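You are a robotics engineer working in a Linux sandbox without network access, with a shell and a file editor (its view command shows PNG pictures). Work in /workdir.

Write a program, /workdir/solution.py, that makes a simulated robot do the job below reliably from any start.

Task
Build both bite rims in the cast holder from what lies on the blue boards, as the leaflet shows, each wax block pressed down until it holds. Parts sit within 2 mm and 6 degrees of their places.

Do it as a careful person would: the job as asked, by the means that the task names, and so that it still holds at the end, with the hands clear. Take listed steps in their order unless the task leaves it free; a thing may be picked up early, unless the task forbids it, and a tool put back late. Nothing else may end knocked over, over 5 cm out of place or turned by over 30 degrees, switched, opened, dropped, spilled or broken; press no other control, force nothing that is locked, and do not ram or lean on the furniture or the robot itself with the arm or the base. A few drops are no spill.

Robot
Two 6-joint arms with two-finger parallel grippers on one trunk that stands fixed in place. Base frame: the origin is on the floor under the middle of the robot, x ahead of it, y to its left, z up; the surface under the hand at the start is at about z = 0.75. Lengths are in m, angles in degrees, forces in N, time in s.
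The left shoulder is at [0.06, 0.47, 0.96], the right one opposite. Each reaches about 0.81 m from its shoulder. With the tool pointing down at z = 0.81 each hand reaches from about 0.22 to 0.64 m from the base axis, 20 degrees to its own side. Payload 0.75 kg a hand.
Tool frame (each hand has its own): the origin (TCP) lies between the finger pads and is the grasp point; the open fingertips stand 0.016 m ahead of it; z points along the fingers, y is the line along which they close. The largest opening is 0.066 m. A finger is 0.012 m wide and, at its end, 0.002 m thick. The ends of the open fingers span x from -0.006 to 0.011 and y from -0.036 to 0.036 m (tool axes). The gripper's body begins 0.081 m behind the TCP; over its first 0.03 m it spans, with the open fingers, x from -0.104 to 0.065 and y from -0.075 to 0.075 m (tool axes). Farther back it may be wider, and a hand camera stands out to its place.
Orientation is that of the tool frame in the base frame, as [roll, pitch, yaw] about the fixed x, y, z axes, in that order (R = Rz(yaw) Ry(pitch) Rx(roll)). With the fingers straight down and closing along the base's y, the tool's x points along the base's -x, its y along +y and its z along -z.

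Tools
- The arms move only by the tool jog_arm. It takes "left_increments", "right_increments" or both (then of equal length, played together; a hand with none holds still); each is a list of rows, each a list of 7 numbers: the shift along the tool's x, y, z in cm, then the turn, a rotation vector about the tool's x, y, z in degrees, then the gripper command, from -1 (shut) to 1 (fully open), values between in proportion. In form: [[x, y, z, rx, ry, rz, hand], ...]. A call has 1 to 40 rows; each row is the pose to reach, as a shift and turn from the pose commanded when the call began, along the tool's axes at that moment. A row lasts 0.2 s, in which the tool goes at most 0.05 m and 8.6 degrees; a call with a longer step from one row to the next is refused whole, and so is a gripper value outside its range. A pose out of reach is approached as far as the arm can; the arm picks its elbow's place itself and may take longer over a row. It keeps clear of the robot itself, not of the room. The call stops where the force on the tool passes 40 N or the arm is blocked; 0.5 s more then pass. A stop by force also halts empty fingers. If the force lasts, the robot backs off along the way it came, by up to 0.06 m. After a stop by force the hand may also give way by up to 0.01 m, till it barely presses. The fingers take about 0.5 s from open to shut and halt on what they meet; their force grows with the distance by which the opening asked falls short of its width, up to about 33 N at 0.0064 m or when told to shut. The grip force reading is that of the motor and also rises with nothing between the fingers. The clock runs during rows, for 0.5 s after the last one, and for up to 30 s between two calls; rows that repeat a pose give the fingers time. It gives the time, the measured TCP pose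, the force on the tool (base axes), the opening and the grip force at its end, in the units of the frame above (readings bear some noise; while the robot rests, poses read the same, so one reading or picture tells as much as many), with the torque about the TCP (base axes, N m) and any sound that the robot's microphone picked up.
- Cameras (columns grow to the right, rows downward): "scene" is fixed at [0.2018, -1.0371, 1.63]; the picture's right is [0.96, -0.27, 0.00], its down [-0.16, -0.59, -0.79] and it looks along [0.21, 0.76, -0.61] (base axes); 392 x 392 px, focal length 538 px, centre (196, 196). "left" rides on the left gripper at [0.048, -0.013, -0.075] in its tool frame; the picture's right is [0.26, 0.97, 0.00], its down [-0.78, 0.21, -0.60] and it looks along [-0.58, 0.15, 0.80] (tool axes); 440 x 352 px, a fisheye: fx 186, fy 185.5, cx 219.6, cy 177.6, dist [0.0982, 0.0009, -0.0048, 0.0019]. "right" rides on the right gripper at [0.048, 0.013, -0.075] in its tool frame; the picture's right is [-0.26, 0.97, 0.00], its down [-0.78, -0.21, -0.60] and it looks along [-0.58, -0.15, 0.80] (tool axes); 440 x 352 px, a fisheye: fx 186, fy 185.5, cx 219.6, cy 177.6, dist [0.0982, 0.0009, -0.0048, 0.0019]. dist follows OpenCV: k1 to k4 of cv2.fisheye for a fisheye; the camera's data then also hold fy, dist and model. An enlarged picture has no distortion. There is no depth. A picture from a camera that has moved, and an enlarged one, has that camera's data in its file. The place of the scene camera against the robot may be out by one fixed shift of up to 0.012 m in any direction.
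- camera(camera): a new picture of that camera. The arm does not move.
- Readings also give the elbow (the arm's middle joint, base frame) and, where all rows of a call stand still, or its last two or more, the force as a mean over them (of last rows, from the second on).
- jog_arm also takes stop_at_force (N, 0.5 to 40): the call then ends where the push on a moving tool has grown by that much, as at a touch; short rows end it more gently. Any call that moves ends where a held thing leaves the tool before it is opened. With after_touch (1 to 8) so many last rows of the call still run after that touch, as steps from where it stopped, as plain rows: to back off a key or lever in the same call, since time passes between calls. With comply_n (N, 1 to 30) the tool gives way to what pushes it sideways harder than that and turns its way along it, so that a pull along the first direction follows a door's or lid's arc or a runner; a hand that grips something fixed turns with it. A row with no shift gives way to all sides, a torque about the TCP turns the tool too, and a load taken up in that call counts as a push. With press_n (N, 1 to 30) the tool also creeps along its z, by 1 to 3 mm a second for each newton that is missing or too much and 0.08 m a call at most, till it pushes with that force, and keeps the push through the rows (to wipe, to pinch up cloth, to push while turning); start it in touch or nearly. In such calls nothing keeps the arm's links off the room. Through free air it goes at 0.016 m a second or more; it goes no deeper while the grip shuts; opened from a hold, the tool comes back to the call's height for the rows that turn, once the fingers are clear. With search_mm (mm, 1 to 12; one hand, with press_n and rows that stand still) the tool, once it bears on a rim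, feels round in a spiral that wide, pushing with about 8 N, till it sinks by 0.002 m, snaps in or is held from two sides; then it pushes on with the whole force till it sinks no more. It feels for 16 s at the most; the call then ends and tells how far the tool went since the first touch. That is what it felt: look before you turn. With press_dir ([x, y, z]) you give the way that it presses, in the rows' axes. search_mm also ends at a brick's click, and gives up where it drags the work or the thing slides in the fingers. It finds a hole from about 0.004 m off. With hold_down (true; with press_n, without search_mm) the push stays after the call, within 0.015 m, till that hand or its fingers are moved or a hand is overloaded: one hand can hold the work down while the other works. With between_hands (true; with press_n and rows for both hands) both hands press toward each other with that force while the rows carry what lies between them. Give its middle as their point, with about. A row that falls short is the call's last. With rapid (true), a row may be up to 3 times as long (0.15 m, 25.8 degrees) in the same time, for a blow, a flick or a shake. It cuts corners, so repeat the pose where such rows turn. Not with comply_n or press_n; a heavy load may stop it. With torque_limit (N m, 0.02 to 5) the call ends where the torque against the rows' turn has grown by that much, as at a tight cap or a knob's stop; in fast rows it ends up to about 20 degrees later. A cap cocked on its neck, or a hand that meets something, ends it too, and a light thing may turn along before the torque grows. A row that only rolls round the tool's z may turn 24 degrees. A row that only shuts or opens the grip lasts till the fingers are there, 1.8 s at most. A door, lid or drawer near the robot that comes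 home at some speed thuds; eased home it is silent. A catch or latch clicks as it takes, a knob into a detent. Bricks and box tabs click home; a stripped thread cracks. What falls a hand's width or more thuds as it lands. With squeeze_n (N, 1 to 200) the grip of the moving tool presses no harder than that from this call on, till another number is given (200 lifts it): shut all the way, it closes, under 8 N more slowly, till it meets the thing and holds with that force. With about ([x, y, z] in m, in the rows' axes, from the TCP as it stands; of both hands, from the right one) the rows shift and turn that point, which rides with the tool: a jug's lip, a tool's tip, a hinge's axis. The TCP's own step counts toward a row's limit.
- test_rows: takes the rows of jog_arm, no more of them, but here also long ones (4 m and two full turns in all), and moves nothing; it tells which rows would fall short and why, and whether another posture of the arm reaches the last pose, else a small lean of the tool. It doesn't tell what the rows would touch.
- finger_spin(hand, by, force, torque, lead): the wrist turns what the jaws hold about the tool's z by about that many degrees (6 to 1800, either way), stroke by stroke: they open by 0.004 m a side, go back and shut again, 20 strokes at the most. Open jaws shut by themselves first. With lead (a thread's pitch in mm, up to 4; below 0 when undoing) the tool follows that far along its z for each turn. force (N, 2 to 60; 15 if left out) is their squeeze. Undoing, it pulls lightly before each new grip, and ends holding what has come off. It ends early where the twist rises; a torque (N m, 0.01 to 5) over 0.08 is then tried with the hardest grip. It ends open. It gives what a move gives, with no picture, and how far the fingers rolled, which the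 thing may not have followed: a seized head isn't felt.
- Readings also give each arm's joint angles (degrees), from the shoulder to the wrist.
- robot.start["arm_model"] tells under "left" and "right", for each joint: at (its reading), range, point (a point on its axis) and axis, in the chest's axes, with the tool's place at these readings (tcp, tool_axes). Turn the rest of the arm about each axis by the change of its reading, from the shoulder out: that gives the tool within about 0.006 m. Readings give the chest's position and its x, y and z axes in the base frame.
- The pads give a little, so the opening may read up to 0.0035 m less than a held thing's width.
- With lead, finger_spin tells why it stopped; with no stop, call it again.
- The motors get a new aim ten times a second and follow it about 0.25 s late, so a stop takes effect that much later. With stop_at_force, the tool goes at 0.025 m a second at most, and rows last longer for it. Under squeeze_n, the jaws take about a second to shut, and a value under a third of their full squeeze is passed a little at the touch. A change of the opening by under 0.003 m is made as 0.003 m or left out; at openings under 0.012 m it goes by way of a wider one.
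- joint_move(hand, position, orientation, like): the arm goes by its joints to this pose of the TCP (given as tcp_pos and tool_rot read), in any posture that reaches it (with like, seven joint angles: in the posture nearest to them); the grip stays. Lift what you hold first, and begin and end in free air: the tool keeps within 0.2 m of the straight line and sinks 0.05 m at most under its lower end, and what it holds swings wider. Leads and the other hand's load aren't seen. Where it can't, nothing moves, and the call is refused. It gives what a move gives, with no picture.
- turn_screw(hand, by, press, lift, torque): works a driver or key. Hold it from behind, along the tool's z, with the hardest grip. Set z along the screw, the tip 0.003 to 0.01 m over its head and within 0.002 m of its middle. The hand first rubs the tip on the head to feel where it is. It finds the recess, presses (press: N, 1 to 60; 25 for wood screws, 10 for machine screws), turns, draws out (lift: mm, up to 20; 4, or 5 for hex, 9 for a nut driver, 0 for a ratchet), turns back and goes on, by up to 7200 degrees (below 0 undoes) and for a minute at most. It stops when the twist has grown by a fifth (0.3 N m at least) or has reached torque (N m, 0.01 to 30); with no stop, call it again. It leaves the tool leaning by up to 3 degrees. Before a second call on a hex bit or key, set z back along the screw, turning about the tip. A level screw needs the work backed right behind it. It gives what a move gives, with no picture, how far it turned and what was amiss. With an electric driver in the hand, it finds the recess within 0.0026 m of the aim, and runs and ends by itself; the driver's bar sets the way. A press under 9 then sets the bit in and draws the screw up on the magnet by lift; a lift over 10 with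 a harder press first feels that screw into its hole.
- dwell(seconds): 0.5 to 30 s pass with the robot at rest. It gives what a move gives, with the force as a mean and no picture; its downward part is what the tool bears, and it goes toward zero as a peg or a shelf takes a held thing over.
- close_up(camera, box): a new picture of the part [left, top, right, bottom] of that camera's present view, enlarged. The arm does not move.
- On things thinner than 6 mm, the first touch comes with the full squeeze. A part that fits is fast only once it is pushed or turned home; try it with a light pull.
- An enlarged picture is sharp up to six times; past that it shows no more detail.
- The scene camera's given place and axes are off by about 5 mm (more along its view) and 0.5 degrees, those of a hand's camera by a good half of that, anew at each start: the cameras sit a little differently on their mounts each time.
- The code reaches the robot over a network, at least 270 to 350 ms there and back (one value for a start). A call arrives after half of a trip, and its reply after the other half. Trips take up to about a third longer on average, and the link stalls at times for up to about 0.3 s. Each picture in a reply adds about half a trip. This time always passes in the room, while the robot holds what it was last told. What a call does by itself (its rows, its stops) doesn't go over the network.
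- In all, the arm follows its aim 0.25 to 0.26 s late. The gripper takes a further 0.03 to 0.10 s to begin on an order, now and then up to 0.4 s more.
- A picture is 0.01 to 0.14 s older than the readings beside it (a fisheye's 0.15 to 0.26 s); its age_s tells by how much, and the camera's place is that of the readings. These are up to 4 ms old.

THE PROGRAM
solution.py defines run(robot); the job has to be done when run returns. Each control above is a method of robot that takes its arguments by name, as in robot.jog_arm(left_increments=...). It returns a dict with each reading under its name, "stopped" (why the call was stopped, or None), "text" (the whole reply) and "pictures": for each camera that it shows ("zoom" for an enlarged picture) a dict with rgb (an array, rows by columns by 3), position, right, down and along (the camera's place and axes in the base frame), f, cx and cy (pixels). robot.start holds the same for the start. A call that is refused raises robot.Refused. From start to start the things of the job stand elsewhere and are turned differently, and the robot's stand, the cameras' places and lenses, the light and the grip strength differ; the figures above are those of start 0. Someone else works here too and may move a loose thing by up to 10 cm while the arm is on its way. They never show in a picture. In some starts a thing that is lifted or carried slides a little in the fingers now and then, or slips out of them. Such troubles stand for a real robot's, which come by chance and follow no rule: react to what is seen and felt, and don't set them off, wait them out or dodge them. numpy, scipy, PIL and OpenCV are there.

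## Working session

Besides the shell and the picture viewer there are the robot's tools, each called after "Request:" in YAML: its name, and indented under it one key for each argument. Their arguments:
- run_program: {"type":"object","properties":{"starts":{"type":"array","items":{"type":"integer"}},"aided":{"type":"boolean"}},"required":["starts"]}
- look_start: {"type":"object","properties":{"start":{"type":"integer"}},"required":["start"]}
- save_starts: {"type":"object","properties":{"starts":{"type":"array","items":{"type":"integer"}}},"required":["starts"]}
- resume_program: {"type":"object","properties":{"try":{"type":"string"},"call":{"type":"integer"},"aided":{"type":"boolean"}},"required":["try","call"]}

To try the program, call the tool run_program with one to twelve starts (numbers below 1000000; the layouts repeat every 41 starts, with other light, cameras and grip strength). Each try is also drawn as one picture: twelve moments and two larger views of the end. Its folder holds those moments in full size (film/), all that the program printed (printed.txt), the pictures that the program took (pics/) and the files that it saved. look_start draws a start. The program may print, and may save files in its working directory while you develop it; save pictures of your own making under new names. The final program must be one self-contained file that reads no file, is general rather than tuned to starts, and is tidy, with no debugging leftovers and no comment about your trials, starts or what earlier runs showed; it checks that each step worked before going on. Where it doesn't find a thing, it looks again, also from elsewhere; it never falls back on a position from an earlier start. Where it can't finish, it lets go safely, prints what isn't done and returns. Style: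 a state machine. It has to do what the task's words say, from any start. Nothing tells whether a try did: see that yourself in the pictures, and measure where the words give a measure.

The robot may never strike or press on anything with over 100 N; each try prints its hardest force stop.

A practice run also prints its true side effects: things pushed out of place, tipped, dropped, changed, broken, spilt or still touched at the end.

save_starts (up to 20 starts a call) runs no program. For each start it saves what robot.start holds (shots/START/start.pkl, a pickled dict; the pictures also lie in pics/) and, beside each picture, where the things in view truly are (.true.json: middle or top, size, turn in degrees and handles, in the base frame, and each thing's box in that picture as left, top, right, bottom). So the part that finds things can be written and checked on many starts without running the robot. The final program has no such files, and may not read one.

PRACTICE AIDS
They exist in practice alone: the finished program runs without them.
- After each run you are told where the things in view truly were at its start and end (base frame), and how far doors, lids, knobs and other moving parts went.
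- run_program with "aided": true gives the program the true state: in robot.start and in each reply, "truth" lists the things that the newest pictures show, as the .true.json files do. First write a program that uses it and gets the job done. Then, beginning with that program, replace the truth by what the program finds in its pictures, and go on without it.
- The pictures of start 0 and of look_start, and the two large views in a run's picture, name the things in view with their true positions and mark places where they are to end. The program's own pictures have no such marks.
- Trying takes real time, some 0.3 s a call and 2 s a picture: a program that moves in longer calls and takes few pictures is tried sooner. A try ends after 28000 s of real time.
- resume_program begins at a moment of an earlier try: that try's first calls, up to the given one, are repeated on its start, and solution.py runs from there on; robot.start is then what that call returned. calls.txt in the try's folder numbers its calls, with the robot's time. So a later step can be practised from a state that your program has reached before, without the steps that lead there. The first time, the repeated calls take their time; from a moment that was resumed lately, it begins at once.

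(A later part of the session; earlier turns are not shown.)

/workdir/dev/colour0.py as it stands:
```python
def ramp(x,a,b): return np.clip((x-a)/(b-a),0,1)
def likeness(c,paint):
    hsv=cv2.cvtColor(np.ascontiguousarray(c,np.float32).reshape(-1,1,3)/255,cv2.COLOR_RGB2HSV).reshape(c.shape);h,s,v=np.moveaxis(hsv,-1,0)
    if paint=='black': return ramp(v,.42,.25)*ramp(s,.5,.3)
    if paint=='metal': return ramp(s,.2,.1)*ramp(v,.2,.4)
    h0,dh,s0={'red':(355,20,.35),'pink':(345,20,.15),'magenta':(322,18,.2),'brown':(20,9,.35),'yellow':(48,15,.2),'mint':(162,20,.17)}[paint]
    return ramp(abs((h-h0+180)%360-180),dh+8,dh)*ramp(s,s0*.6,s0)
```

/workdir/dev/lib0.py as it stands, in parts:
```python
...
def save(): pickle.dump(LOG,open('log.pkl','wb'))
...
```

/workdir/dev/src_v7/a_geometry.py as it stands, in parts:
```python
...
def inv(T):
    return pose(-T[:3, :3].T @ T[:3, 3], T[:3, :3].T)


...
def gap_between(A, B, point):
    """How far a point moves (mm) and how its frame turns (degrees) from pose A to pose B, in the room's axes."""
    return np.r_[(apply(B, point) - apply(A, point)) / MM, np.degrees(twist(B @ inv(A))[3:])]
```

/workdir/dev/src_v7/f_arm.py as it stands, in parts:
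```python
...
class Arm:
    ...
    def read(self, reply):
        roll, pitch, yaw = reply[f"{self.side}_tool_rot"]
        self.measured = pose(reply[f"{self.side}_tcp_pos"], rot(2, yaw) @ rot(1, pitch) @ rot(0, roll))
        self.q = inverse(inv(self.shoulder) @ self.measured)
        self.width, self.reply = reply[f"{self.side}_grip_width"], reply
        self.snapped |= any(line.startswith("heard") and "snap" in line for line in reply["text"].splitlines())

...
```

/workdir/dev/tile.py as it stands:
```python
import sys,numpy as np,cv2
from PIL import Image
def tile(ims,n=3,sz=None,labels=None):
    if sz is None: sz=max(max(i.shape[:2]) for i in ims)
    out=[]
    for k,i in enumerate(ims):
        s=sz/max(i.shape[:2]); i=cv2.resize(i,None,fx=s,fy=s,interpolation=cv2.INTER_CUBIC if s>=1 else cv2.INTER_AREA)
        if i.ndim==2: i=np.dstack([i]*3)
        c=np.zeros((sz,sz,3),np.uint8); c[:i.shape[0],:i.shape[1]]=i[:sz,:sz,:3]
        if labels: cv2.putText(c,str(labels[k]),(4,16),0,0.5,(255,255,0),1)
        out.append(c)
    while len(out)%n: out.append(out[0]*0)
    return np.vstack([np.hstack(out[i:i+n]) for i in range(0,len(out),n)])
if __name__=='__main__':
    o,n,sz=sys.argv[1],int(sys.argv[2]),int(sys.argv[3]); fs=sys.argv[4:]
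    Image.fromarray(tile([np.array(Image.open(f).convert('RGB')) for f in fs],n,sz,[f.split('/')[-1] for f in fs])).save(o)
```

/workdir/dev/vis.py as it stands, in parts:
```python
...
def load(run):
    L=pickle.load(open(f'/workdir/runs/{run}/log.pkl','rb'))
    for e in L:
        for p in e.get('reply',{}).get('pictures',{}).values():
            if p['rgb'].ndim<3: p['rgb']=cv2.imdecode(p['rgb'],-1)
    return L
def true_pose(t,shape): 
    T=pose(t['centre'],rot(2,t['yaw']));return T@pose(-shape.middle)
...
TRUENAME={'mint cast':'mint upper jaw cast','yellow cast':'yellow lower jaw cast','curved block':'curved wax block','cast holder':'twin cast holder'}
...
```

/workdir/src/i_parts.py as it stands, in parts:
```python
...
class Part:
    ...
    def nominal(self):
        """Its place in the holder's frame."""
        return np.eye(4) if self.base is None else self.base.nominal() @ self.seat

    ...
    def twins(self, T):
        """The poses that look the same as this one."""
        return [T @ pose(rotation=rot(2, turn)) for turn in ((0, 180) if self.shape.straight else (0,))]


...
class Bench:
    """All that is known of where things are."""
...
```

Request:
run_program:
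  starts: [68,102,124,127,132,110,112,107,109]
  aided: true

```text
start 68: the program ran to its end; ended at 1266 s after 493 calls; force stops 0; side effects: none; picture: runs/027_start68/film.png
truly, at the start (base frame, m): twin cast holder middle [0.57, 0.026, 0.758], turned -174.0 degrees; mint upper jaw cast middle [0.515, 0.304, 0.769], turned 132.0 degrees; upper baseplate middle [0.596, 0.175, 0.763], turned 95.0 degrees; yellow lower jaw cast middle [0.6, -0.075, 0.766], turned 85.0 degrees; lower baseplate middle [0.495, -0.273, 0.763], turned -76.0 degrees; curved wax block middle [0.484, 0.155, 0.764], turned 130.0 degrees; straight red wax block middle [0.502, 0.421, 0.756], turned -133.0 degrees; straight red wax block middle [0.436, 0.241, 0.764], turned -71.0 degrees; straight pink wax block middle [0.427, 0.046, 0.756], turned -44.0 degrees; straight pink wax block middle [0.415, -0.222, 0.761], turned 98.0 degrees; left bite rim board middle [0.523, 0.25, 0.754], turned -78.0 degrees; right bite rim board middle [0.525, -0.246, 0.754], turned -79.0 degrees
truly, at the end (base frame, m): twin cast holder middle [0.539, 0.029, 0.758], turned -158.0 degrees; mint upper jaw cast middle [0.58, 0.046, 0.773], turned -157.0 degrees; upper baseplate middle [0.579, 0.048, 0.782], turned -157.0 degrees; yellow lower jaw cast middle [0.497, 0.012, 0.778], turned -159.0 degrees; lower baseplate middle [0.498, 0.01, 0.782], turned -159.0 degrees; curved wax block middle [0.575, 0.058, 0.793], turned -157.0 degrees; straight red wax block middle [0.603, 0.042, 0.793], turned -156.0 degrees; straight red wax block middle [0.567, 0.026, 0.793], turned 23.0 degrees; straight pink wax block middle [0.52, 0.009, 0.793], turned 22.0 degrees; straight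 pink wax block middle [0.483, -0.005, 0.793], turned 22.0 degrees; left bite rim board middle [0.522, 0.25, 0.754], turned -78.0 degrees; right bite rim board middle [0.525, -0.247, 0.754], turned -79.0 degrees
truly, parts that move: top bench drawer unit drawer slides from 0 (shut) to 495 (open) mm: 0 at the start, 0 to 0 on the way, 0 at the end; kitchen scale tare button slides from 0 (shut) to 2 (open) mm: -0 at the start, -0 to -0 on the way, -0 at the end; articulator upper arm turns from 0 (shut) to 115 (open) degrees: -0 at the start, -0 to -0 on the way, -0 at the end; second bench drawer unit drawer slides from 0 (shut) to 495 (open) mm: 0 at the start, 0 to 0 on the way, 0 at the end; tooth case lid turns from 0 (shut) to 150 (open) degrees: -0 at the start, -0 to -0 on the way, -0 at the end
Both bite rims are built.
calls 494 cpu 154

start 102: the program ran to its end; ended at 1360 s after 584 calls; force stops 0; side effects: none; picture: runs/027_start102/film.png
truly, at the start (base frame, m): twin cast holder middle [0.532, -0.005, 0.758], turned -15.0 degrees; mint upper jaw cast middle [0.407, 0.277, 0.769], turned -146.0 degrees; upper baseplate middle [0.539, 0.279, 0.763], turned 0.0 degrees; yellow lower jaw cast middle [0.471, -0.22, 0.774], turned 148.0 degrees; lower baseplate middle [0.452, -0.326, 0.763], turned -135.0 degrees; curved wax block middle [0.42, 0.154, 0.756], turned -172.0 degrees; straight red wax block middle [0.569, 0.22, 0.762], turned 66.0 degrees; straight red wax block middle [0.486, 0.392, 0.764], turned -95.0 degrees; straight pink wax block middle [0.57, 0.152, 0.756], turned -96.0 degrees; straight pink wax block middle [0.659, -0.129, 0.756], turned 170.0 degrees; right bite rim board middle [0.459, -0.236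, 0.754], turned -93.0 degrees; left bite rim board middle [0.463, 0.293, 0.754], turned -85.0 degrees; brass flame snuffer middle [0.627, 0.192, 0.756], turned -100.0 degrees
truly, at the end (base frame, m): twin cast holder middle [0.502, -0.03, 0.758], turned -20.0 degrees; mint upper jaw cast middle [0.461, -0.013, 0.773], turned -21.0 degrees; upper baseplate middle [0.46, -0.015, 0.782], turned -21.0 degrees; yellow lower jaw cast middle [0.544, -0.045, 0.778], turned -20.0 degrees; lower baseplate middle [0.544, -0.042, 0.782], turned -19.0 degrees; curved wax block middle [0.457, -0.025, 0.793], turned -23.0 degrees; straight red wax block middle [0.484, -0.008, 0.793], turned 158.0 degrees; straight red wax block middle [0.448, 0.006, 0.793], turned -21.0 degrees; straight pink wax block middle [0.529, -0.028, 0.793], turned -20.0 degrees; straight pink wax block middle [0.566, -0.041, 0.793], turned 160.0 degrees; left bite rim board middle [0.463, 0.293, 0.754], turned -85.0 degrees; right bite rim board middle [0.459, -0.236, 0.754], turned -93.0 degrees; kitchen scale tare button middle [0.644, 0.475, 0.769], slid to -0.0 (shut 0.0, open 0.002); green mixing bowl middle [0.68, 0.36, 0.788], turned -90.0 degrees
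truly, parts that move: kitchen scale tare button slides from 0 (shut) to 2 (open) mm: -0 at the start, -0 to -0 on the way, -0 at the end; top bench drawer unit drawer slides from 0 (shut) to 495 (open) mm: 0 at the start, 0 to 0 on the way, 0 at the end; articulator upper arm turns from 0 (shut) to 115 (open) degrees: -0 at the start, -0 to -0 on the way, -0 at the end; tooth case lid turns from 0 (shut) to 150 (open) degrees: -0 at the start, -0 to -0 on the way, -0 at the end
Setback in choose: the second red block has not been found
Setback in grasp: the right arm was stopped: stopped in row 6 (right hand): the held thing left the tool; the commanded pose is now the measured one
Both bite rims are built.
calls 585 cpu 155

start 124: the program ran to its end; ended at 1075 s after 465 calls; force stops 0; side effects: none; picture: runs/027_start124/film.png
truly, at the start (base frame, m): twin cast holder middle [0.524, 0.006, 0.758], turned 148.0 degrees; mint upper jaw cast middle [0.362, 0.286, 0.769], turned 99.0 degrees; upper baseplate middle [0.362, 0.404, 0.755], turned 12.0 degrees; yellow lower jaw cast middle [0.369, -0.26, 0.774], turned 21.0 degrees; lower baseplate middle [0.487, -0.304, 0.763], turned -118.0 degrees; curved wax block middle [0.475, 0.155, 0.762], turned 41.0 degrees; straight red wax block middle [0.445, 0.402, 0.756], turned 80.0 degrees; straight red wax block middle [0.31, 0.006, 0.756], turned 178.0 degrees; straight pink wax block middle [0.494, -0.105, 0.756], turned -80.0 degrees; straight pink wax block middle [0.374, 0.126, 0.756], turned 68.0 degrees; left bite rim board middle [0.406, 0.257, 0.754], turned -88.0 degrees; right bite rim board middle [0.409, -0.238, 0.754], turned -91.0 degrees; brass flame snuffer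 middle [0.577, 0.192, 0.756], turned -100.0 degrees; green mixing bowl middle [0.63, 0.36, 0.788], turned -90.0 degrees; plaster mixing spatula middle [0.683, 0.241, 0.755], turned -28.0 degrees; kitchen scale tare button middle [0.594, 0.475, 0.769], slid to -0.0 (shut 0.0, open 0.002)
truly, at the end (base frame, m): twin cast holder middle [0.493, 0.014, 0.758], turned 144.0 degrees; mint upper jaw cast middle [0.529, -0.012, 0.773], turned 143.0 degrees; upper baseplate middle [0.53, -0.011, 0.782], turned 143.0 degrees; yellow lower jaw cast middle [0.455, 0.04, 0.778], turned 144.0 degrees; lower baseplate middle [0.453, 0.037, 0.782], turned 143.0 degrees; curved wax block middle [0.537, -0.002, 0.793], turned 146.0 degrees; straight red wax block middle [0.537, -0.034, 0.793], turned 141.0 degrees; straight red wax block middle [0.506, -0.011, 0.793], turned 144.0 degrees; straight pink wax block middle [0.432, 0.042, 0.793], turned -35.0 degrees; straight pink wax block middle [0.463, 0.019, 0.793], turned -37.0 degrees; left bite rim board middle [0.406, 0.257, 0.754], turned -88.0 degrees; right bite rim board middle [0.409, -0.238, 0.754], turned -91.0 degrees; kitchen scale tare button middle [0.594, 0.475, 0.769], slid to -0.0 (shut 0.0, open 0.002); green mixing bowl middle [0.63, 0.36, 0.788], turned -90.0 degrees; mint cast with wax rim middle [0.632, -0.538, 0.766], turned -88.0 degrees; cream note middle [0.735, -0.528, 1.012], turned -90.0 degrees
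truly, parts that move: kitchen scale tare button slides from 0 (shut) to 2 (open) mm: -0 at the start, -0 to -0 on the way, -0 at the end; tooth case lid turns from 0 (shut) to 150 (open) degrees: -0 at the start, -0 to -0 on the way, -0 at the end; top bench drawer unit drawer slides from 0 (shut) to 495 (open) mm: 0 at the start, 0 to 0 on the way, 0 at the end; articulator upper arm turns from 0 (shut) to 115 (open) degrees: -0 at the start, -0 to -0 on the way, -0 at the end; second bench drawer unit drawer slides from 0 (shut) to 495 (open) mm: 0 at the start, 0 to 0 on the way, 0 at the end
Setback in approach: the second red block is not where it was expected
Both bite rims are built.
calls 466 cpu 151

start 127: the program ran to its end; ended at 1158 s after 494 calls; force stops 0; side effects: none; picture: runs/027_start127/film.png
truly, at the start (base frame, m): twin cast holder middle [0.546, -0.086, 0.758], turned 1.0 degrees; mint upper jaw cast middle [0.423, 0.201, 0.769], turned 40.0 degrees; upper baseplate middle [0.442, 0.104, 0.763], turned -109.0 degrees; yellow lower jaw cast middle [0.49, -0.477, 0.766], turned 128.0 degrees; lower baseplate middle [0.551, -0.259, 0.755], turned -30.0 degrees; curved wax block middle [0.336, 0.314, 0.756], turned 150.0 degrees; straight red wax block middle [0.295, 0.26, 0.756], turned 59.0 degrees; straight red wax block middle [0.378, -0.047, 0.756], turned -5.0 degrees; straight pink wax block middle [0.368, -0.116, 0.756], turned 143.0 degrees; straight pink wax block middle [0.55, -0.323, 0.756], turned -29.0 degrees; right bite rim board middle [0.415, -0.3, 0.754], turned -90.0 degrees; left bite rim board middle [0.426, 0.149, 0.754], turned -94.0 degrees; brass flame snuffer middle [0.577,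 0.092, 0.756], turned -100.0 degrees; black phone middle [0.763, -0.28, 0.829], turned -46.0 degrees
truly, at the end (base frame, m): twin cast holder middle [0.516, -0.108, 0.758], turned -19.0 degrees; mint upper jaw cast middle [0.474, -0.094, 0.773], turned -19.0 degrees; upper baseplate middle [0.474, -0.095, 0.782], turned -19.0 degrees; yellow lower jaw cast middle [0.559, -0.122, 0.778], turned -19.0 degrees; lower baseplate middle [0.56, -0.12, 0.782], turned -19.0 degrees; curved wax block middle [0.47, -0.106, 0.793], turned -20.0 degrees; straight red wax block middle [0.497, -0.087, 0.793], turned 160.0 degrees; straight red wax block middle [0.46, -0.075, 0.793], turned 161.0 degrees; straight pink wax block middle [0.544, -0.106, 0.793], turned -19.0 degrees; straight pink wax block middle [0.581, -0.119, 0.793], turned -19.0 degrees; right bite rim board middle [0.415, -0.3, 0.754], turned -90.0 degrees; kitchen scale tare button middle [0.594, 0.375, 0.769], slid to -0.0 (shut 0.0, open 0.002); left bite rim board middle [0.426, 0.149, 0.754], turned -94.0 degrees; mint cast with wax rim middle [0.632, -0.638, 0.766], turned -88.0 degrees; green mixing bowl middle [0.63, 0.26, 0.788], turned -90.0 degrees; yellow note middle [0.742, -0.432, 1.027], turned -90.0 degrees
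truly, parts that move: kitchen scale tare button slides from 0 (shut) to 2 (open) mm: -0 at the start, -0 to -0 on the way, -0 at the end; top bench drawer unit drawer slides from 0 (shut) to 495 (open) mm: 0 at the start, 0 to 0 on the way, 0 at the end; tooth case lid turns from 0 (shut) to 150 (open) degrees: -0 at the start, -0 to -0 on the way, -0 at the end; articulator upper arm turns from 0 (shut) to 115 (open) degrees: -0 at the start, -0 to -0 on the way, -0 at the end
Setback in approach: the mint cast is not where it was expected
Setback in set_down: the right arm was stopped: stopped in row 5 (right hand): the held thing left the tool; the commanded pose is now the measured one
Both bite rims are built.
calls 495 cpu 136

start 132: the program ran to its end; ended at 979 s after 418 calls; force stops 0; side effects: none; picture: runs/027_start132/film.png
truly, at the start (base frame, m): twin cast holder middle [0.522, 0.054, 0.758], turned 157.0 degrees; mint upper jaw cast middle [0.357, 0.473, 0.761], turned 0.0 degrees; upper baseplate middle [0.483, 0.484, 0.755], turned 128.0 degrees; yellow lower jaw cast middle [0.331, -0.107, 0.773], turned 19.0 degrees; lower baseplate middle [0.393, -0.305, 0.761], turned -167.0 degrees; curved wax block middle [0.376, 0.235, 0.764], turned 146.0 degrees; straight red wax block middle [0.377, 0.025, 0.756], turned 80.0 degrees; straight red wax block middle [0.31, 0.208, 0.76], turned 100.0 degrees; straight pink wax block middle [0.349, 0.117, 0.756], turned -124.0 degrees; straight pink wax block middle [0.512, -0.137, 0.764], turned -148.0 degrees; left bite rim board middle [0.415, 0.3, 0.754], turned -90.0 degrees; right bite rim board middle [0.43, -0.2, 0.754], turned -91.0 degrees; brass flame snuffer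 middle [0.577, 0.242, 0.756], turned -100.0 degrees; plaster mixing spatula middle [0.683, 0.291, 0.755], turned -28.0 degrees; green mixing bowl middle [0.63, 0.41, 0.788], turned -90.0 degrees; yellow note middle [0.742, -0.282, 1.027], turned -90.0 degrees
truly, at the end (base frame, m): twin cast holder middle [0.49, 0.075, 0.758], turned 175.0 degrees; mint upper jaw cast middle [0.534, 0.072, 0.773], turned 175.0 degrees; upper baseplate middle [0.534, 0.074, 0.782], turned 174.0 degrees; yellow lower jaw cast middle [0.444, 0.078, 0.778], turned 175.0 degrees; lower baseplate middle [0.444, 0.075, 0.782], turned 176.0 degrees; curved wax block middle [0.535, 0.085, 0.793], turned 176.0 degrees; straight red wax block middle [0.513, 0.061, 0.793], turned -5.0 degrees; straight red wax block middle [0.552, 0.057, 0.793], turned 176.0 degrees; straight pink wax block middle [0.462, 0.066, 0.793], turned -4.0 degrees; straight pink wax block middle [0.424, 0.068, 0.793], turned -5.0 degrees; left bite rim board middle [0.415, 0.3, 0.754], turned -90.0 degrees; kitchen scale tare button middle [0.594, 0.525, 0.769], slid to -0.0 (shut 0.0, open 0.002); right bite rim board middle [0.43, -0.2, 0.754], turned -92.0 degrees; green mixing bowl middle [0.63, 0.41, 0.788], turned -90.0 degrees; mint cast with wax rim middle [0.633, -0.487, 0.766], turned -88.0 degrees; brass flame snuffer middle [0.577, 0.242, 0.756], turned -100.0 degrees
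truly, parts that move: kitchen scale tare button slides from 0 (shut) to 2 (open) mm: -0 at the start, -0 to -0 on the way, -0 at the end; top bench drawer unit drawer slides from 0 (shut) to 495 (open) mm: 0 at the start, 0 to 0 on the way, 0 at the end; tooth case lid turns from 0 (shut) to 150 (open) degrees: -0 at the start, -0 to -0 on the way, -0 at the end; articulator upper arm turns from 0 (shut) to 115 (open) degrees: -0 at the start, -0 to -0 on the way, -0 at the end
Setback in grasp: the upper baseplate is not where it was expected
Both bite rims are built.
calls 419 cpu 137

start 110: the program ran to its end; ended at 1142 s after 454 calls; force stops 0; side effects: none; picture: runs/027_start110/film.png
truly, at the start (base frame, m): twin cast holder middle [0.566, 0.072, 0.758], turned -52.0 degrees; mint upper jaw cast middle [0.416, 0.46, 0.761], turned 120.0 degrees; upper baseplate middle [0.424, 0.293, 0.763], turned -169.0 degrees; yellow lower jaw cast middle [0.596, -0.103, 0.771], turned 93.0 degrees; lower baseplate middle [0.427, 0.111, 0.755], turned -69.0 degrees; curved wax block middle [0.537, 0.451, 0.756], turned -147.0 degrees; straight red wax block middle [0.447, 0.038, 0.756], turned -72.0 degrees; straight red wax block middle [0.533, 0.292, 0.764], turned 83.0 degrees; straight pink wax block middle [0.514, -0.295, 0.756], turned 139.0 degrees; straight pink wax block middle [0.478, -0.186, 0.764], turned 29.0 degrees; right bite rim board middle [0.482, -0.142, 0.754], turned -89.0 degrees; left bite rim board middle [0.465, 0.3, 0.754], turned -90.0 degrees; brass flame snuffer middle [0.627, 0.242, 0.756], turned -100.0 degrees
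truly, at the end (base frame, m): twin cast holder middle [0.527, 0.08, 0.758], turned -68.0 degrees; mint upper jaw cast middle [0.511, 0.122, 0.773], turned -67.0 degrees; upper baseplate middle [0.509, 0.121, 0.782], turned -67.0 degrees; yellow lower jaw cast middle [0.544, 0.038, 0.778], turned -68.0 degrees; lower baseplate middle [0.546, 0.039, 0.782], turned -67.0 degrees; curved wax block middle [0.499, 0.117, 0.793], turned -68.0 degrees; straight red wax block middle [0.515, 0.145, 0.793], turned -67.0 degrees; straight red wax block middle [0.53, 0.109, 0.793], turned -68.0 degrees; straight pink wax block middle [0.546, 0.06, 0.793], turned 113.0 degrees; straight pink wax block middle [0.561, 0.024, 0.793], turned 113.0 degrees; left bite rim board middle [0.465, 0.3, 0.754], turned -90.0 degrees; kitchen scale tare button middle [0.644, 0.525, 0.769], slid to -0.0 (shut 0.0, open 0.002); green mixing bowl middle [0.68, 0.41, 0.788], turned -90.0 degrees; right bite rim board middle [0.482, -0.142, 0.754], turned -89.0 degrees; mint cast with wax rim middle [0.682, -0.488, 0.766], turned -88.0 degrees
truly, parts that move: kitchen scale tare button slides from 0 (shut) to 2 (open) mm: -0 at the start, -0 to -0 on the way, -0 at the end; top bench drawer unit drawer slides from 0 (shut) to 495 (open) mm: 0 at the start, 0 to 0 on the way, 0 at the end; articulator upper arm turns from 0 (shut) to 115 (open) degrees: -0 at the start, -0 to -0 on the way, -0 at the end; tooth case lid turns from 0 (shut) to 150 (open) degrees: -0 at the start, -0 to -0 on the way, -0 at the end
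Both bite rims are built.
calls 455 cpu 126

start 112: the program ran to its end; ended at 979 s after 406 calls; force stops 0; side effects: none; picture: runs/027_start112/film.png
truly, at the start (base frame, m): twin cast holder middle [0.511, -0.037, 0.758], turned 4.0 degrees; mint upper jaw cast middle [0.328, 0.19, 0.769], turned -43.0 degrees; upper baseplate middle [0.326, -0.073, 0.755], turned 160.0 degrees; yellow lower jaw cast middle [0.546, -0.188, 0.774], turned 52.0 degrees; lower baseplate middle [0.504, -0.358, 0.759], turned -14.0 degrees; curved wax block middle [0.424, 0.262, 0.76], turned 180.0 degrees; straight red wax block middle [0.356, 0.328, 0.756], turned -95.0 degrees; straight red wax block middle [0.328, 0.014, 0.756], turned 63.0 degrees; straight pink wax block middle [0.358, -0.189, 0.756], turned -81.0 degrees; straight pink wax block middle [0.525, -0.254, 0.764], turned 177.0 degrees; left bite rim board middle [0.415, 0.15, 0.754], turned -90.0 degrees; right bite rim board middle [0.523, -0.23, 0.754], turned -80.0 degrees; brass flame snuffer middle [0.577, 0.092, 0.756], turned -100.0 degrees; yellow note middle [0.742, -0.432, 1.027], turned -90.0 degrees; white plastic dish middle [0.755, -0.414, 1.067], turned -90.0 degrees; plaster mixing spatula middle [0.683, 0.141, 0.755], turned -28.0 degrees
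truly, at the end (base frame, m): twin cast holder middle [0.48, -0.044, 0.758], turned -10.0 degrees; mint upper jaw cast middle [0.436, -0.036, 0.773], turned -11.0 degrees; upper baseplate middle [0.436, -0.038, 0.782], turned -11.0 degrees; yellow lower jaw cast middle [0.524, -0.052, 0.778], turned -11.0 degrees; lower baseplate middle [0.524, -0.049, 0.782], turned -10.0 degrees; curved wax block middle [0.434, -0.049, 0.793], turned -12.0 degrees; straight red wax block middle [0.42, -0.019, 0.793], turned -11.0 degrees; straight red wax block middle [0.458, -0.027, 0.793], turned 170.0 degrees; straight pink wax block middle [0.506, -0.038, 0.793], turned 169.0 degrees; straight pink wax block middle [0.545, -0.045, 0.793], turned -10.0 degrees; kitchen scale tare button middle [0.594, 0.375, 0.769], slid to -0.0 (shut 0.0, open 0.002); right bite rim board middle [0.523, -0.23, 0.754], turned -80.0 degrees; left bite rim board middle [0.415, 0.15, 0.754], turned -90.0 degrees; mint cast with wax rim middle [0.632, -0.638, 0.766], turned -88.0 degrees; green mixing bowl middle [0.63, 0.26, 0.788], turned -90.0 degrees; yellow note middle [0.742, -0.432, 1.027], turned -90.0 degrees
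truly, parts that move: kitchen scale tare button slides from 0 (shut) to 2 (open) mm: -0 at the start, -0 to -0 on the way, -0 at the end; top bench drawer unit drawer slides from 0 (shut) to 495 (open) mm: 0 at the start, 0 to 0 on the way, 0 at the end; tooth case lid turns from 0 (shut) to 150 (open) degrees: -0 at the start, -0 to -0 on the way, -0 at the end; articulator upper arm turns from 0 (shut) to 115 (open) degrees: -0 at the start, -0 to -0 on the way, -0 at the end
Both bite rims are built.
calls 407 cpu 144

start 107: the program ran to its end; ended at 923 s after 425 calls; force stops 0; side effects: none; picture: runs/027_start107/film.png
truly, at the start (base frame, m): twin cast holder middle [0.474, 0.057, 0.758], turned -14.0 degrees; mint upper jaw cast middle [0.313, 0.203, 0.769], turned -133.0 degrees; upper baseplate middle [0.428, 0.271, 0.763], turned 64.0 degrees; yellow lower jaw cast middle [0.45, -0.261, 0.771], turned 89.0 degrees; lower baseplate middle [0.342, -0.198, 0.763], turned -32.0 degrees; curved wax block middle [0.4, 0.468, 0.756], turned -138.0 degrees; straight red wax block middle [0.429, 0.202, 0.764], turned 22.0 degrees; straight red wax block middle [0.295, -0.006, 0.756], turned 14.0 degrees; straight pink wax block middle [0.34, 0.084, 0.756], turned -122.0 degrees; straight pink wax block middle [0.418, -0.037, 0.761], turned 147.0 degrees; right bite rim board middle [0.365, -0.143, 0.754], turned -92.0 degrees; left bite rim board middle [0.369, 0.267, 0.754], turned -101.0 degrees; brass flame snuffer middle [0.527, 0.242, 0.756], turned -100.0 degrees; plaster mixing spatula middle [0.633, 0.291, 0.755], turned -28.0 degrees; green mixing bowl middle [0.58, 0.41, 0.788], turned -90.0 degrees; yellow note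 middle [0.692, -0.282, 1.027], turned -90.0 degrees
truly, at the end (base frame, m): twin cast holder middle [0.46, 0.071, 0.758], turned -2.0 degrees; mint upper jaw cast middle [0.416, 0.073, 0.773], turned -1.0 degrees; upper baseplate middle [0.417, 0.071, 0.782], turned -2.0 degrees; yellow lower jaw cast middle [0.505, 0.07, 0.778], turned -2.0 degrees; lower baseplate middle [0.505, 0.074, 0.782], turned -2.0 degrees; curved wax block middle [0.416, 0.06, 0.793], turned -1.0 degrees; straight red wax block middle [0.437, 0.086, 0.793], turned 178.0 degrees; straight red wax block middle [0.398, 0.087, 0.793], turned -2.0 degrees; straight pink wax block middle [0.525, 0.081, 0.793], turned -2.0 degrees; straight pink wax block middle [0.486, 0.082, 0.793], turned -2.0 degrees; left bite rim board middle [0.369, 0.267, 0.754], turned -101.0 degrees; green mixing bowl middle [0.58, 0.41, 0.788], turned -90.0 degrees; mint cast with wax rim middle [0.582, -0.488, 0.766], turned -88.0 degrees; cream note middle [0.685, -0.478, 1.012], turned -90.0 degrees; beige note middle [0.693, -0.397, 1.012], turned -90.0 degrees; brass flame snuffer middle [0.527, 0.242, 0.756], turned -100.0 degrees
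truly, parts that move: kitchen scale tare button slides from 0 (shut) to 2 (open) mm: -0 at the start, -0 to -0 on the way, -0 at the end; top bench drawer unit drawer slides from 0 (shut) to 495 (open) mm: 0 at the start, 0 to 0 on the way, 0 at the end; tooth case lid turns from 0 (shut) to 150 (open) degrees: -0 at the start, -0 to -0 on the way, -0 at the end; articulator upper arm turns from 0 (shut) to 115 (open) degrees: -0 at the start, -0 to -0 on the way, -0 at the end; second bench drawer unit drawer slides from 0 (shut) to 495 (open) mm: 0 at the start, 0 to 0 on the way, 0 at the end
Both bite rims are built.
calls 426 cpu 121

start 109: the program ran to its end; ended at 1589 s after 637 calls; force stops 0; side effects: none; picture: runs/027_start109/film.png
truly, at the start (base frame, m): twin cast holder middle [0.57, 0.026, 0.758], turned -174.0 degrees; mint upper jaw cast middle [0.515, 0.304, 0.769], turned 132.0 degrees; upper baseplate middle [0.596, 0.175, 0.763], turned 95.0 degrees; yellow lower jaw cast middle [0.6, -0.075, 0.766], turned 85.0 degrees; lower baseplate middle [0.495, -0.273, 0.763], turned -76.0 degrees; curved wax block middle [0.484, 0.155, 0.764], turned 130.0 degrees; straight red wax block middle [0.502, 0.421, 0.756], turned -133.0 degrees; straight red wax block middle [0.436, 0.241, 0.764], turned -71.0 degrees; straight pink wax block middle [0.427, 0.046, 0.756], turned -44.0 degrees; straight pink wax block middle [0.415, -0.222, 0.761], turned 98.0 degrees; right bite rim board middle [0.525, -0.246, 0.754], turned -79.0 degrees; left bite rim board middle [0.523, 0.25, 0.754], turned -78.0 degrees
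truly, at the end (base frame, m): twin cast holder middle [0.536, 0.027, 0.758], turned -157.0 degrees; mint upper jaw cast middle [0.577, 0.044, 0.773], turned -156.0 degrees; upper baseplate middle [0.577, 0.045, 0.782], turned -155.0 degrees; yellow lower jaw cast middle [0.495, 0.009, 0.778], turned -156.0 degrees; lower baseplate middle [0.496, 0.007, 0.782], turned -157.0 degrees; curved wax block middle [0.572, 0.055, 0.793], turned -155.0 degrees; straight red wax block middle [0.601, 0.04, 0.793], turned -154.0 degrees; straight red wax block middle [0.565, 0.023, 0.793], turned 23.0 degrees; straight pink wax block middle [0.518, 0.007, 0.793], turned 23.0 degrees; straight pink wax block middle [0.482, -0.008, 0.793], turned -156.0 degrees; left bite rim board middle [0.524, 0.249, 0.754], turned -78.0 degrees; right bite rim board middle [0.525, -0.246, 0.754], turned -79.0 degrees
truly, parts that move: top bench drawer unit drawer slides from 0 (shut) to 495 (open) mm: 0 at the start, 0 to 0 on the way, 0 at the end; kitchen scale tare button slides from 0 (shut) to 2 (open) mm: -0 at the start, -0 to -0 on the way, -0 at the end; articulator upper arm turns from 0 (shut) to 115 (open) degrees: -0 at the start, -0 to -0 on the way, -0 at the end; tooth case lid turns from 0 (shut) to 150 (open) degrees: -0 at the start, -0 to -0 on the way, -0 at the end
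Setback in carry: the left arm was stopped: stopped in row 38 (left hand): the held thing left the tool; the commanded pose is now the measured one
Setback in set_down: the lower baseplate is not where it was expected
Setback in approach: the second pink block is not where it was expected
Both bite rims are built.
calls 638 cpu 197
```

```bash
cd /workdir/dev; OMP_NUM_THREADS=1 python final.py 027; for r in ../runs/027_*; do echo $r; tail -7 $r/trace.txt | grep obs | sed 's/.*miss/miss/' | cut -c1-45; done
```

```text
start102 2.0/1 | 0.8/0 1.2/1 | 1.0/2 1.9/3 | 0.7/0 1.9/1 | 0.5/1 1.3/2 | 0.4/0 | 1.1/1 1.4/1 | 0.7/1 1.0/0 | 1.1/1 0.5/0 
start107 1.0/1 | 1.2/1 2.0/0 | 0.6/1 1.4/1 | 0.1/0 1.9/0 | 0.3/0 2.1/0 | 0.5/0 | 0.9/0 1.4/0 | 0.9/0 0.5/0 | 0.6/0 0.9/0 
start109 0.7/1 | 0.7/1 0.8/2 | 0.4/0 1.1/2 | 0.7/1 0.8/3 | 0.9/2 1.1/0 | 0.5/1 | 0.9/1 0.6/0 | 0.9/0 1.2/0 | 0.7/1 1.1/1 
start110 0.8/1 | 0.8/0 0.2/1 | 0.3/1 0.3/0 | 0.6/0 0.9/1 | 0.7/1 0.4/0 | 0.3/0 | 0.9/1 1.0/1 | 0.1/0 1.3/1 | 0.4/0 0.9/1 
start112 0.3/1 | 0.6/0 0.7/1 | 0.3/1 0.8/2 | 0.3/0 1.0/1 | 0.4/1 1.5/0 | 0.4/1 | 0.6/1 0.9/0 | 0.5/1 1.4/1 | 0.8/0 1.1/0 
start124 0.6/1 | 0.2/0 0.4/1 | 0.5/3 0.6/2 | 1.2/2 1.2/3 | 0.9/1 1.5/0 | 1.6/0 | 0.5/1 1.9/1 | 0.6/0 2.7/1 | 0.6/2 2.3/1 
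start127 0.9/0 | 0.6/0 1.1/0 | 0.8/1 1.2/1 | 1.1/0 1.2/0 | 0.4/1 0.9/1 | 0.7/0 | 0.9/0 0.6/0 | 0.3/0 0.5/0 | 0.4/0 0.9/0 
start132 1.3/0 | 0.6/1 1.8/1 | 0.2/2 1.9/1 | 0.4/2 1.8/1 | 0.3/1 2.5/0 | 1.4/0 | 0.3/1 1.2/1 | 0.9/0 1.5/1 | 0.2/1 1.5/0 
start68  0.8/1 | 0.8/0 1.5/1 | 0.3/0 1.3/1 | 0.6/1 2.1/2 | 0.3/0 1.1/1 | 0.3/1 | 0.9/0 1.0/1 | 1.0/1 0.5/0 | 0.4/1 0.9/0 
../runs/027_start102
miss [-0.4  0.2  0.4 -0.1  0.0 -0.3] H err[-0
miss [ 1.2  1.3  1.0 -0.2 -0.3  0.6] H err[ 0
miss [ 1.1  1.2  0.7 -0.2 -0.5  0.5] H err[ 0
miss [-0.8 -0.1  0.9 -0.0 -0.6  0.3] H err[ 0
../runs/027_start107
miss [-0.2  1.1 -0.6  0.1  0.1  0.2] H err[-1
miss [ 0.9 -0.0  0.6 -0.1  0.0  0.1] H err[-2
miss [-0.3  1.4  1.1  0.4 -0.6  0.7] H err[-2
../runs/027_start109
miss [-0.0 -0.3 -0.1  0.0  0.2  0.9] H err[ 1
miss [ 0.6  0.3  0.7  0.1  0.2  1.9] H err[ 0
miss [-0.2 -0.7  1.2 -0.2  0.1 -0.3] H err[ 0
../runs/027_start110
miss [-0.0 -0.1  0.4 -0.2 -0.2  0.3] H err[-1
miss [-0.4 -0.3  0.5 -0.1 -0.4  0.1] H err[-1
miss [-0.1 -0.4  0.6 -0.1 -0.3  0.6] H err[-1
../runs/027_start112
miss [-0.1 -0.2  0.5 -0.1  0.2 -0.1] H err[ 1
miss [ 0.7 -0.6  0.9 -0.3 -0.2 -0.6] H err[ 0
miss [-0.5 -0.4  0.9 -0.1 -0.4 -0.6] H err[ 0
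../runs/027_start124
miss [ 0.6  0.7  0.5 -0.1 -0.1  1.1] H err[-2
miss [-0.6 -0.3 -0.6 -0.2  0.6 -0.5] H err[-2
miss [ 0.7  1.2  0.4  0.1 -0.0 -1.4] H err[-1
../runs/027_start127
miss [ 0.0 -0.6  1.2  0.1 -0.2 -0.5] H err[ 0
miss [ 0.5 -0.0  0.4 -0.3 -0.3 -0.2] H err[-0
miss [-0.6 -1.1  1.6 -0.2 -0.3 -1.6] H err[ 0
../runs/027_start132
miss [ 0.6  0.4 -0.1 -0.0 -0.2 -0.1] H err[-0
miss [-1.0 -0.3  0.1 -0.1  0.5 -0.7] H err[-1
miss [ 0.8  0.5  0.5  0.0  0.5  0.8] H err[-1
../runs/027_start68
miss [-0.0 -0.3  0.6 -0.1  0.2  0.5] H err[-0
miss [ 0.2 -0.3  0.6  0.1  0.5  1.5] H err[-0
miss [ 0.1 -0.4  1.3 -0.1  0.3  0.2] H err[-0
```

View /workdir/runs/027_start109/film.png

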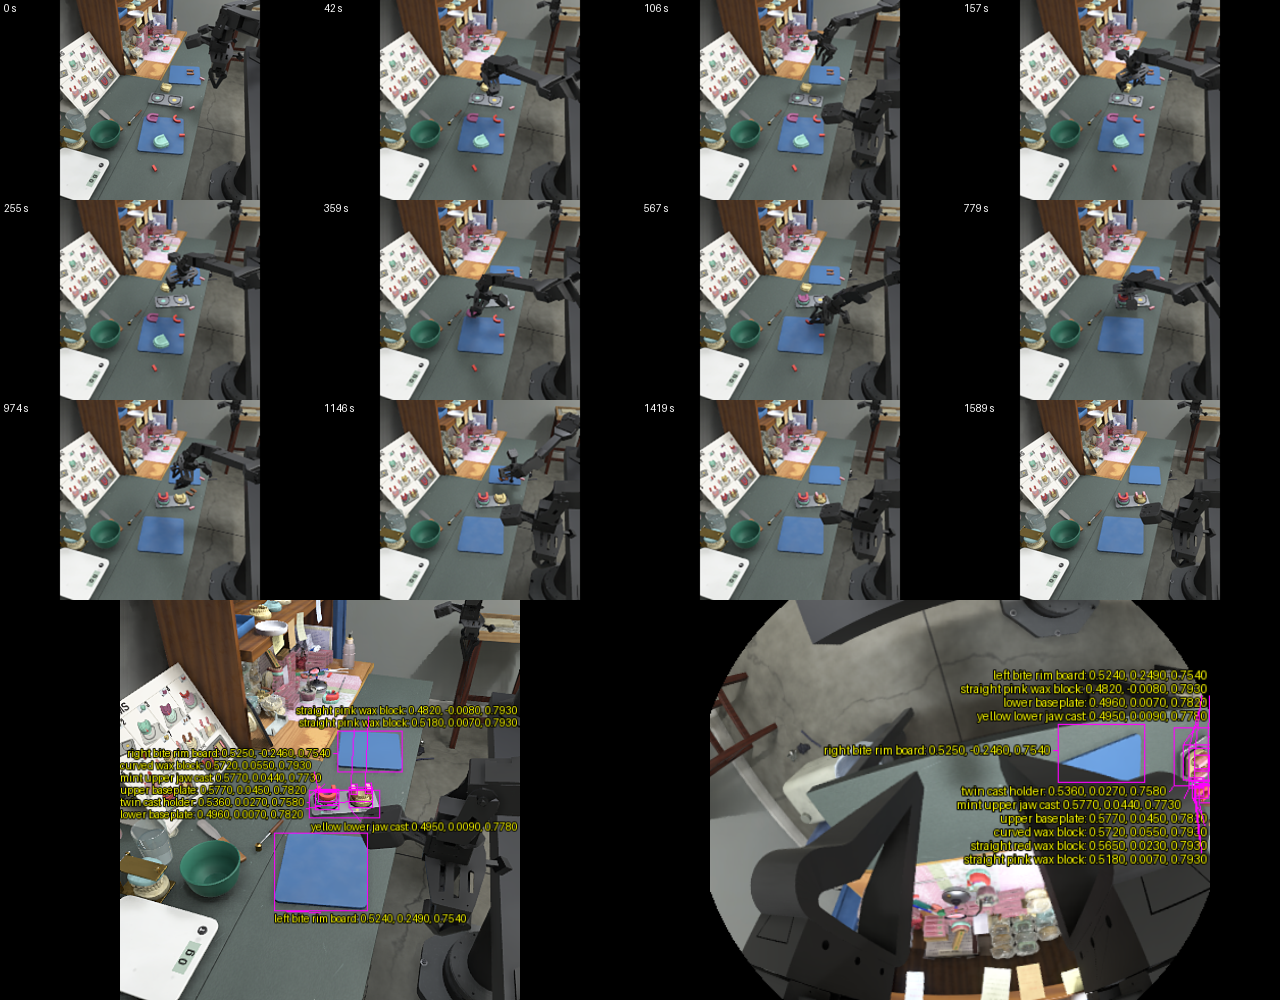

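```bash
cd /workdir/dev; cat > bx.py <<'E'
from vis import *
L=load('027_start102')
for i,e in list(enumerate(L))[-14:]:
    r=e.get('reply',{})
    print(i,e['call'],list(r.get('pictures',{})),len(r.get('truth') or []))
e=[e for e in L if e['call']=='close_up'][-2]
for t in e['reply']['truth']: print(t)
p=e['reply']['pictures']['zoom'];print({k:v for k,v in p.items() if k!='rgb'},p['rgb'].shape)
im=cv2.resize(p['rgb'],None,fx=2,fy=2)
for t in e['reply']['truth']:
    b=t.get('box')
    if isinstance(b,dict): b=list(b.values())[0]
    if b: cv2.rectangle(im,(int(2*b[0]),int(2*b[1])),(int(2*b[2]),int(2*b[3])),(0,255,0),1)
Image.fromarray(im).save('/workdir/view/a.png')
E
OMP_NUM_THREADS=1 python bx.py
```

```text
571 jog_arm [] 16
572 jog_arm [] 16
573 close_up ['zoom'] 16
574 jog_arm [] 16
575 jog_arm [] 16
576 camera ['right'] 16
577 close_up ['zoom'] 16
578 jog_arm [] 16
579 close_up ['zoom'] 16
580 jog_arm [] 16
581 close_up ['zoom'] 16
582 jog_arm [] 16
583 close_up ['zoom'] 16
584 jog_arm [] 14
{'name': 'twin cast holder', 'centre': [0.502, -0.03, 0.758], 'size': [0.176, 0.086, 0.016], 'yaw': -20.0, 'tilt': 0, 'foot_top_z': [0.75, 0.766]}
{'name': 'mint upper jaw cast', 'centre': [0.461, -0.013, 0.773], 'size': [0.058, 0.057, 0.023], 'yaw': -21.0, 'tilt': 0, 'foot_top_z': [0.762, 0.785]}
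{'name': 'upper baseplate', 'centre': [0.46, -0.015, 0.782], 'size': [0.056, 0.055, 0.01], 'yaw': -21.0, 'tilt': 0, 'foot_top_z': [0.777, 0.787]}
{'name': 'yellow lower jaw cast', 'centre': [0.544, -0.045, 0.778], 'size': [0.058, 0.057, 0.032], 'yaw': -20.0, 'tilt': 0, 'foot_top_z': [0.762, 0.794]}
{'name': 'lower baseplate', 'centre': [0.544, -0.042, 0.782], 'size': [0.056, 0.045, 0.01], 'yaw': -19.0, 'tilt': 0, 'foot_top_z': [0.777, 0.787]}
{'name': 'curved wax block', 'centre': [0.457, -0.025, 0.793], 'size': [0.049, 0.026, 0.012], 'yaw': -23.0, 'tilt': 0, 'foot_top_z': [0.787, 0.799]}
{'name': 'straight red wax block', 'centre': [0.484, -0.008, 0.793], 'size': [0.01, 0.024, 0.012], 'yaw': 158.0, 'tilt': 0, 'foot_top_z': [0.787, 0.799]}
{'name': 'straight red wax block', 'centre': [0.448, 0.006, 0.793], 'size': [0.01, 0.024, 0.012], 'yaw': -21.0, 'tilt': 0, 'foot_top_z': [0.787, 0.799]}
{'name': 'straight pink wax block', 'centre': [0.529, -0.028, 0.793], 'size': [0.01, 0.029, 0.012], 'yaw': -20.0, 'tilt': 0, 'foot_top_z': [0.787, 0.799]}
{'name': 'straight pink wax block', 'centre': [0.566, -0.041, 0.793], 'size': [0.01, 0.029, 0.012], 'yaw': 160.0, 'tilt': 0, 'foot_top_z': [0.787, 0.799]}
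{'name': 'right bite rim board', 'centre': [0.459, -0.236, 0.754], 'size': [0.2, 0.19, 0.008], 'yaw': -93.0, 'tilt': 0, 'foot_top_z': [0.75, 0.758]}
{'name': 'brass flame snuffer', 'centre': [0.627, 0.192, 0.756], 'size': [0.114, 0.017, 0.018], 'yaw': -100.0, 'tilt': 5, 'foot_top_z': [0.742, 0.769]}
{'name': 'left bite rim board', 'centre': [0.463, 0.293, 0.754], 'size': [0.2, 0.19, 0.008], 'yaw': -85.0, 'tilt': 0, 'foot_top_z': [0.75, 0.758]}
{'name': 'plaster mixing spatula', 'centre': [0.733, 0.241, 0.755], 'size': [0.186, 0.022, 0.011], 'yaw': -28.0, 'tilt': 0, 'foot_top_z': [0.75, 0.761]}
{'name': 'kitchen scale tare button', 'centre': [0.644, 0.475, 0.769], 'handles': [[0.644, 0.475, 0.771]], 'moves': 'slides', 'axis': [0.0, 0.0, -1.0], 'now': -0.0, 'shut_open': [0.0, 0.002]}
{'name': 'black phone', 'centre': [0.813, -0.18, 0.829], 'size': [0.076, 0.164, 0.01], 'yaw': -46.0, 'tilt': 71, 'foot_top_z': [0.75, 0.908]}
{'position': array([ 0.4 , -0.05,  0.96]), 'right': array([-0.92, -0.16, -0.37]), 'down': array([-0.35,  0.79,  0.51]), 'along': array([ 0.21,  0.59, -0.78]), 'f': 632.4, 'cx': 213.9, 'cy': 538.0, 'age_s': 0.235} (440, 440, 3)
```

```bash
cd /workdir/dev; cat > stats.py <<'E'
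from vis import *
def one(run):
    L=pickle.load(open(f'/workdir/runs/{run}/log.pkl','rb'));b=Bench();seen={}
    if 'Both bite' not in open(f'/workdir/runs/{run}/printed.txt').read(): return
    last=max(i for i,e in enumerate(L) if e['call']=='jog_arm' and e['kw'].get('squeeze_n'))
    for e in L[last+1:]:
        tr=e.get('reply',{}).get('truth') or []
        for nm in {t['name'] for t in tr}:
            c=[t for t in tr if t['name']==nm]
            if len(c)>=len(seen.get(nm,[])): seen[nm]=c
    out=[]
    for p in (b.holder,*b.parts):
        nm=TRUENAME.get(p.name) or ('straight %s wax block'%p.name.split()[1] if p.shape.straight else p.name)
        c=[true_pose(t,p.shape) for t in seen.get(nm,[])]
        if p is b.holder: p.T=c[0];continue
        p.T=min(c,key=lambda T:np.linalg.norm((T-b.holder.T@p.nominal())[:3,3]));s=[]
        for ref in (p.base.T@p.seat,b.holder.T@p.nominal()):
            g=min((gap_between(np.eye(4),inv(ref)@T,p.shape.middle) for T in p.twins(p.T)),key=lambda g:abs(g[3:]).sum())
            s+=list(g[[0,1,5]])
        out.append(s)
    return out
R={}
for f in sorted(sum((glob.glob(f'/workdir/runs/{a}_start*/log.pkl') for a in sys.argv[1:]),[])):
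    r=one(f.split('/')[-2])
    if r and np.abs(r).max()<8: R[f.split('/')[-2]]=r
pickle.dump(R,open('stats.pkl','wb'))
A=np.array(list(R.values()));print(A.shape)
for n,p in enumerate(Bench().parts): print(p.name.ljust(18),'mean',A[:,n].mean(0),'sd',A[:,n].std(0))
E
OMP_NUM_THREADS=1 python stats.py 020 021 024 027
```

```text
(38, 9, 6)
mint cast          mean [ 0.12  0.43 -0.08  0.12  0.43 -0.08] sd [0.62 0.6  0.74 0.62 0.6  0.74]
upper baseplate    mean [ 0.03 -0.29 -0.18  0.14  0.15 -0.26] sd [0.54 0.52 0.76 0.84 0.74 1.14]
curved block       mean [ 0.1  -0.03 -0.08  0.19  0.12 -0.34] sd [0.42 0.38 1.4  0.86 0.84 1.56]
first red block    mean [-0.1  -0.26  0.03  0.11 -0.03 -0.24] sd [0.36 0.44 1.22 0.87 0.85 1.61]
second red block   mean [ 0.16 -0.22  0.29  0.38 -0.17  0.03] sd [0.41 0.46 1.23 0.81 0.79 0.74]
yellow cast        mean [-0.09  0.2   0.05 -0.09  0.2   0.05] sd [0.58 0.55 0.6  0.58 0.55 0.6 ]
lower baseplate    mean [-0.05 -0.2   0.16 -0.14 -0.    0.21] sd [0.43 0.6  0.78 0.75 0.74 0.83]
first pink block   mean [-0.1  -0.04 -0.13 -0.27 -0.12  0.08] sd [0.46 0.47 0.8  0.81 0.75 0.9 ]
second pink block  mean [ 0.18 -0.08 -0.16  0.01 -0.01  0.05] sd [0.42 0.38 1.04 0.76 0.79 0.6 ]
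```

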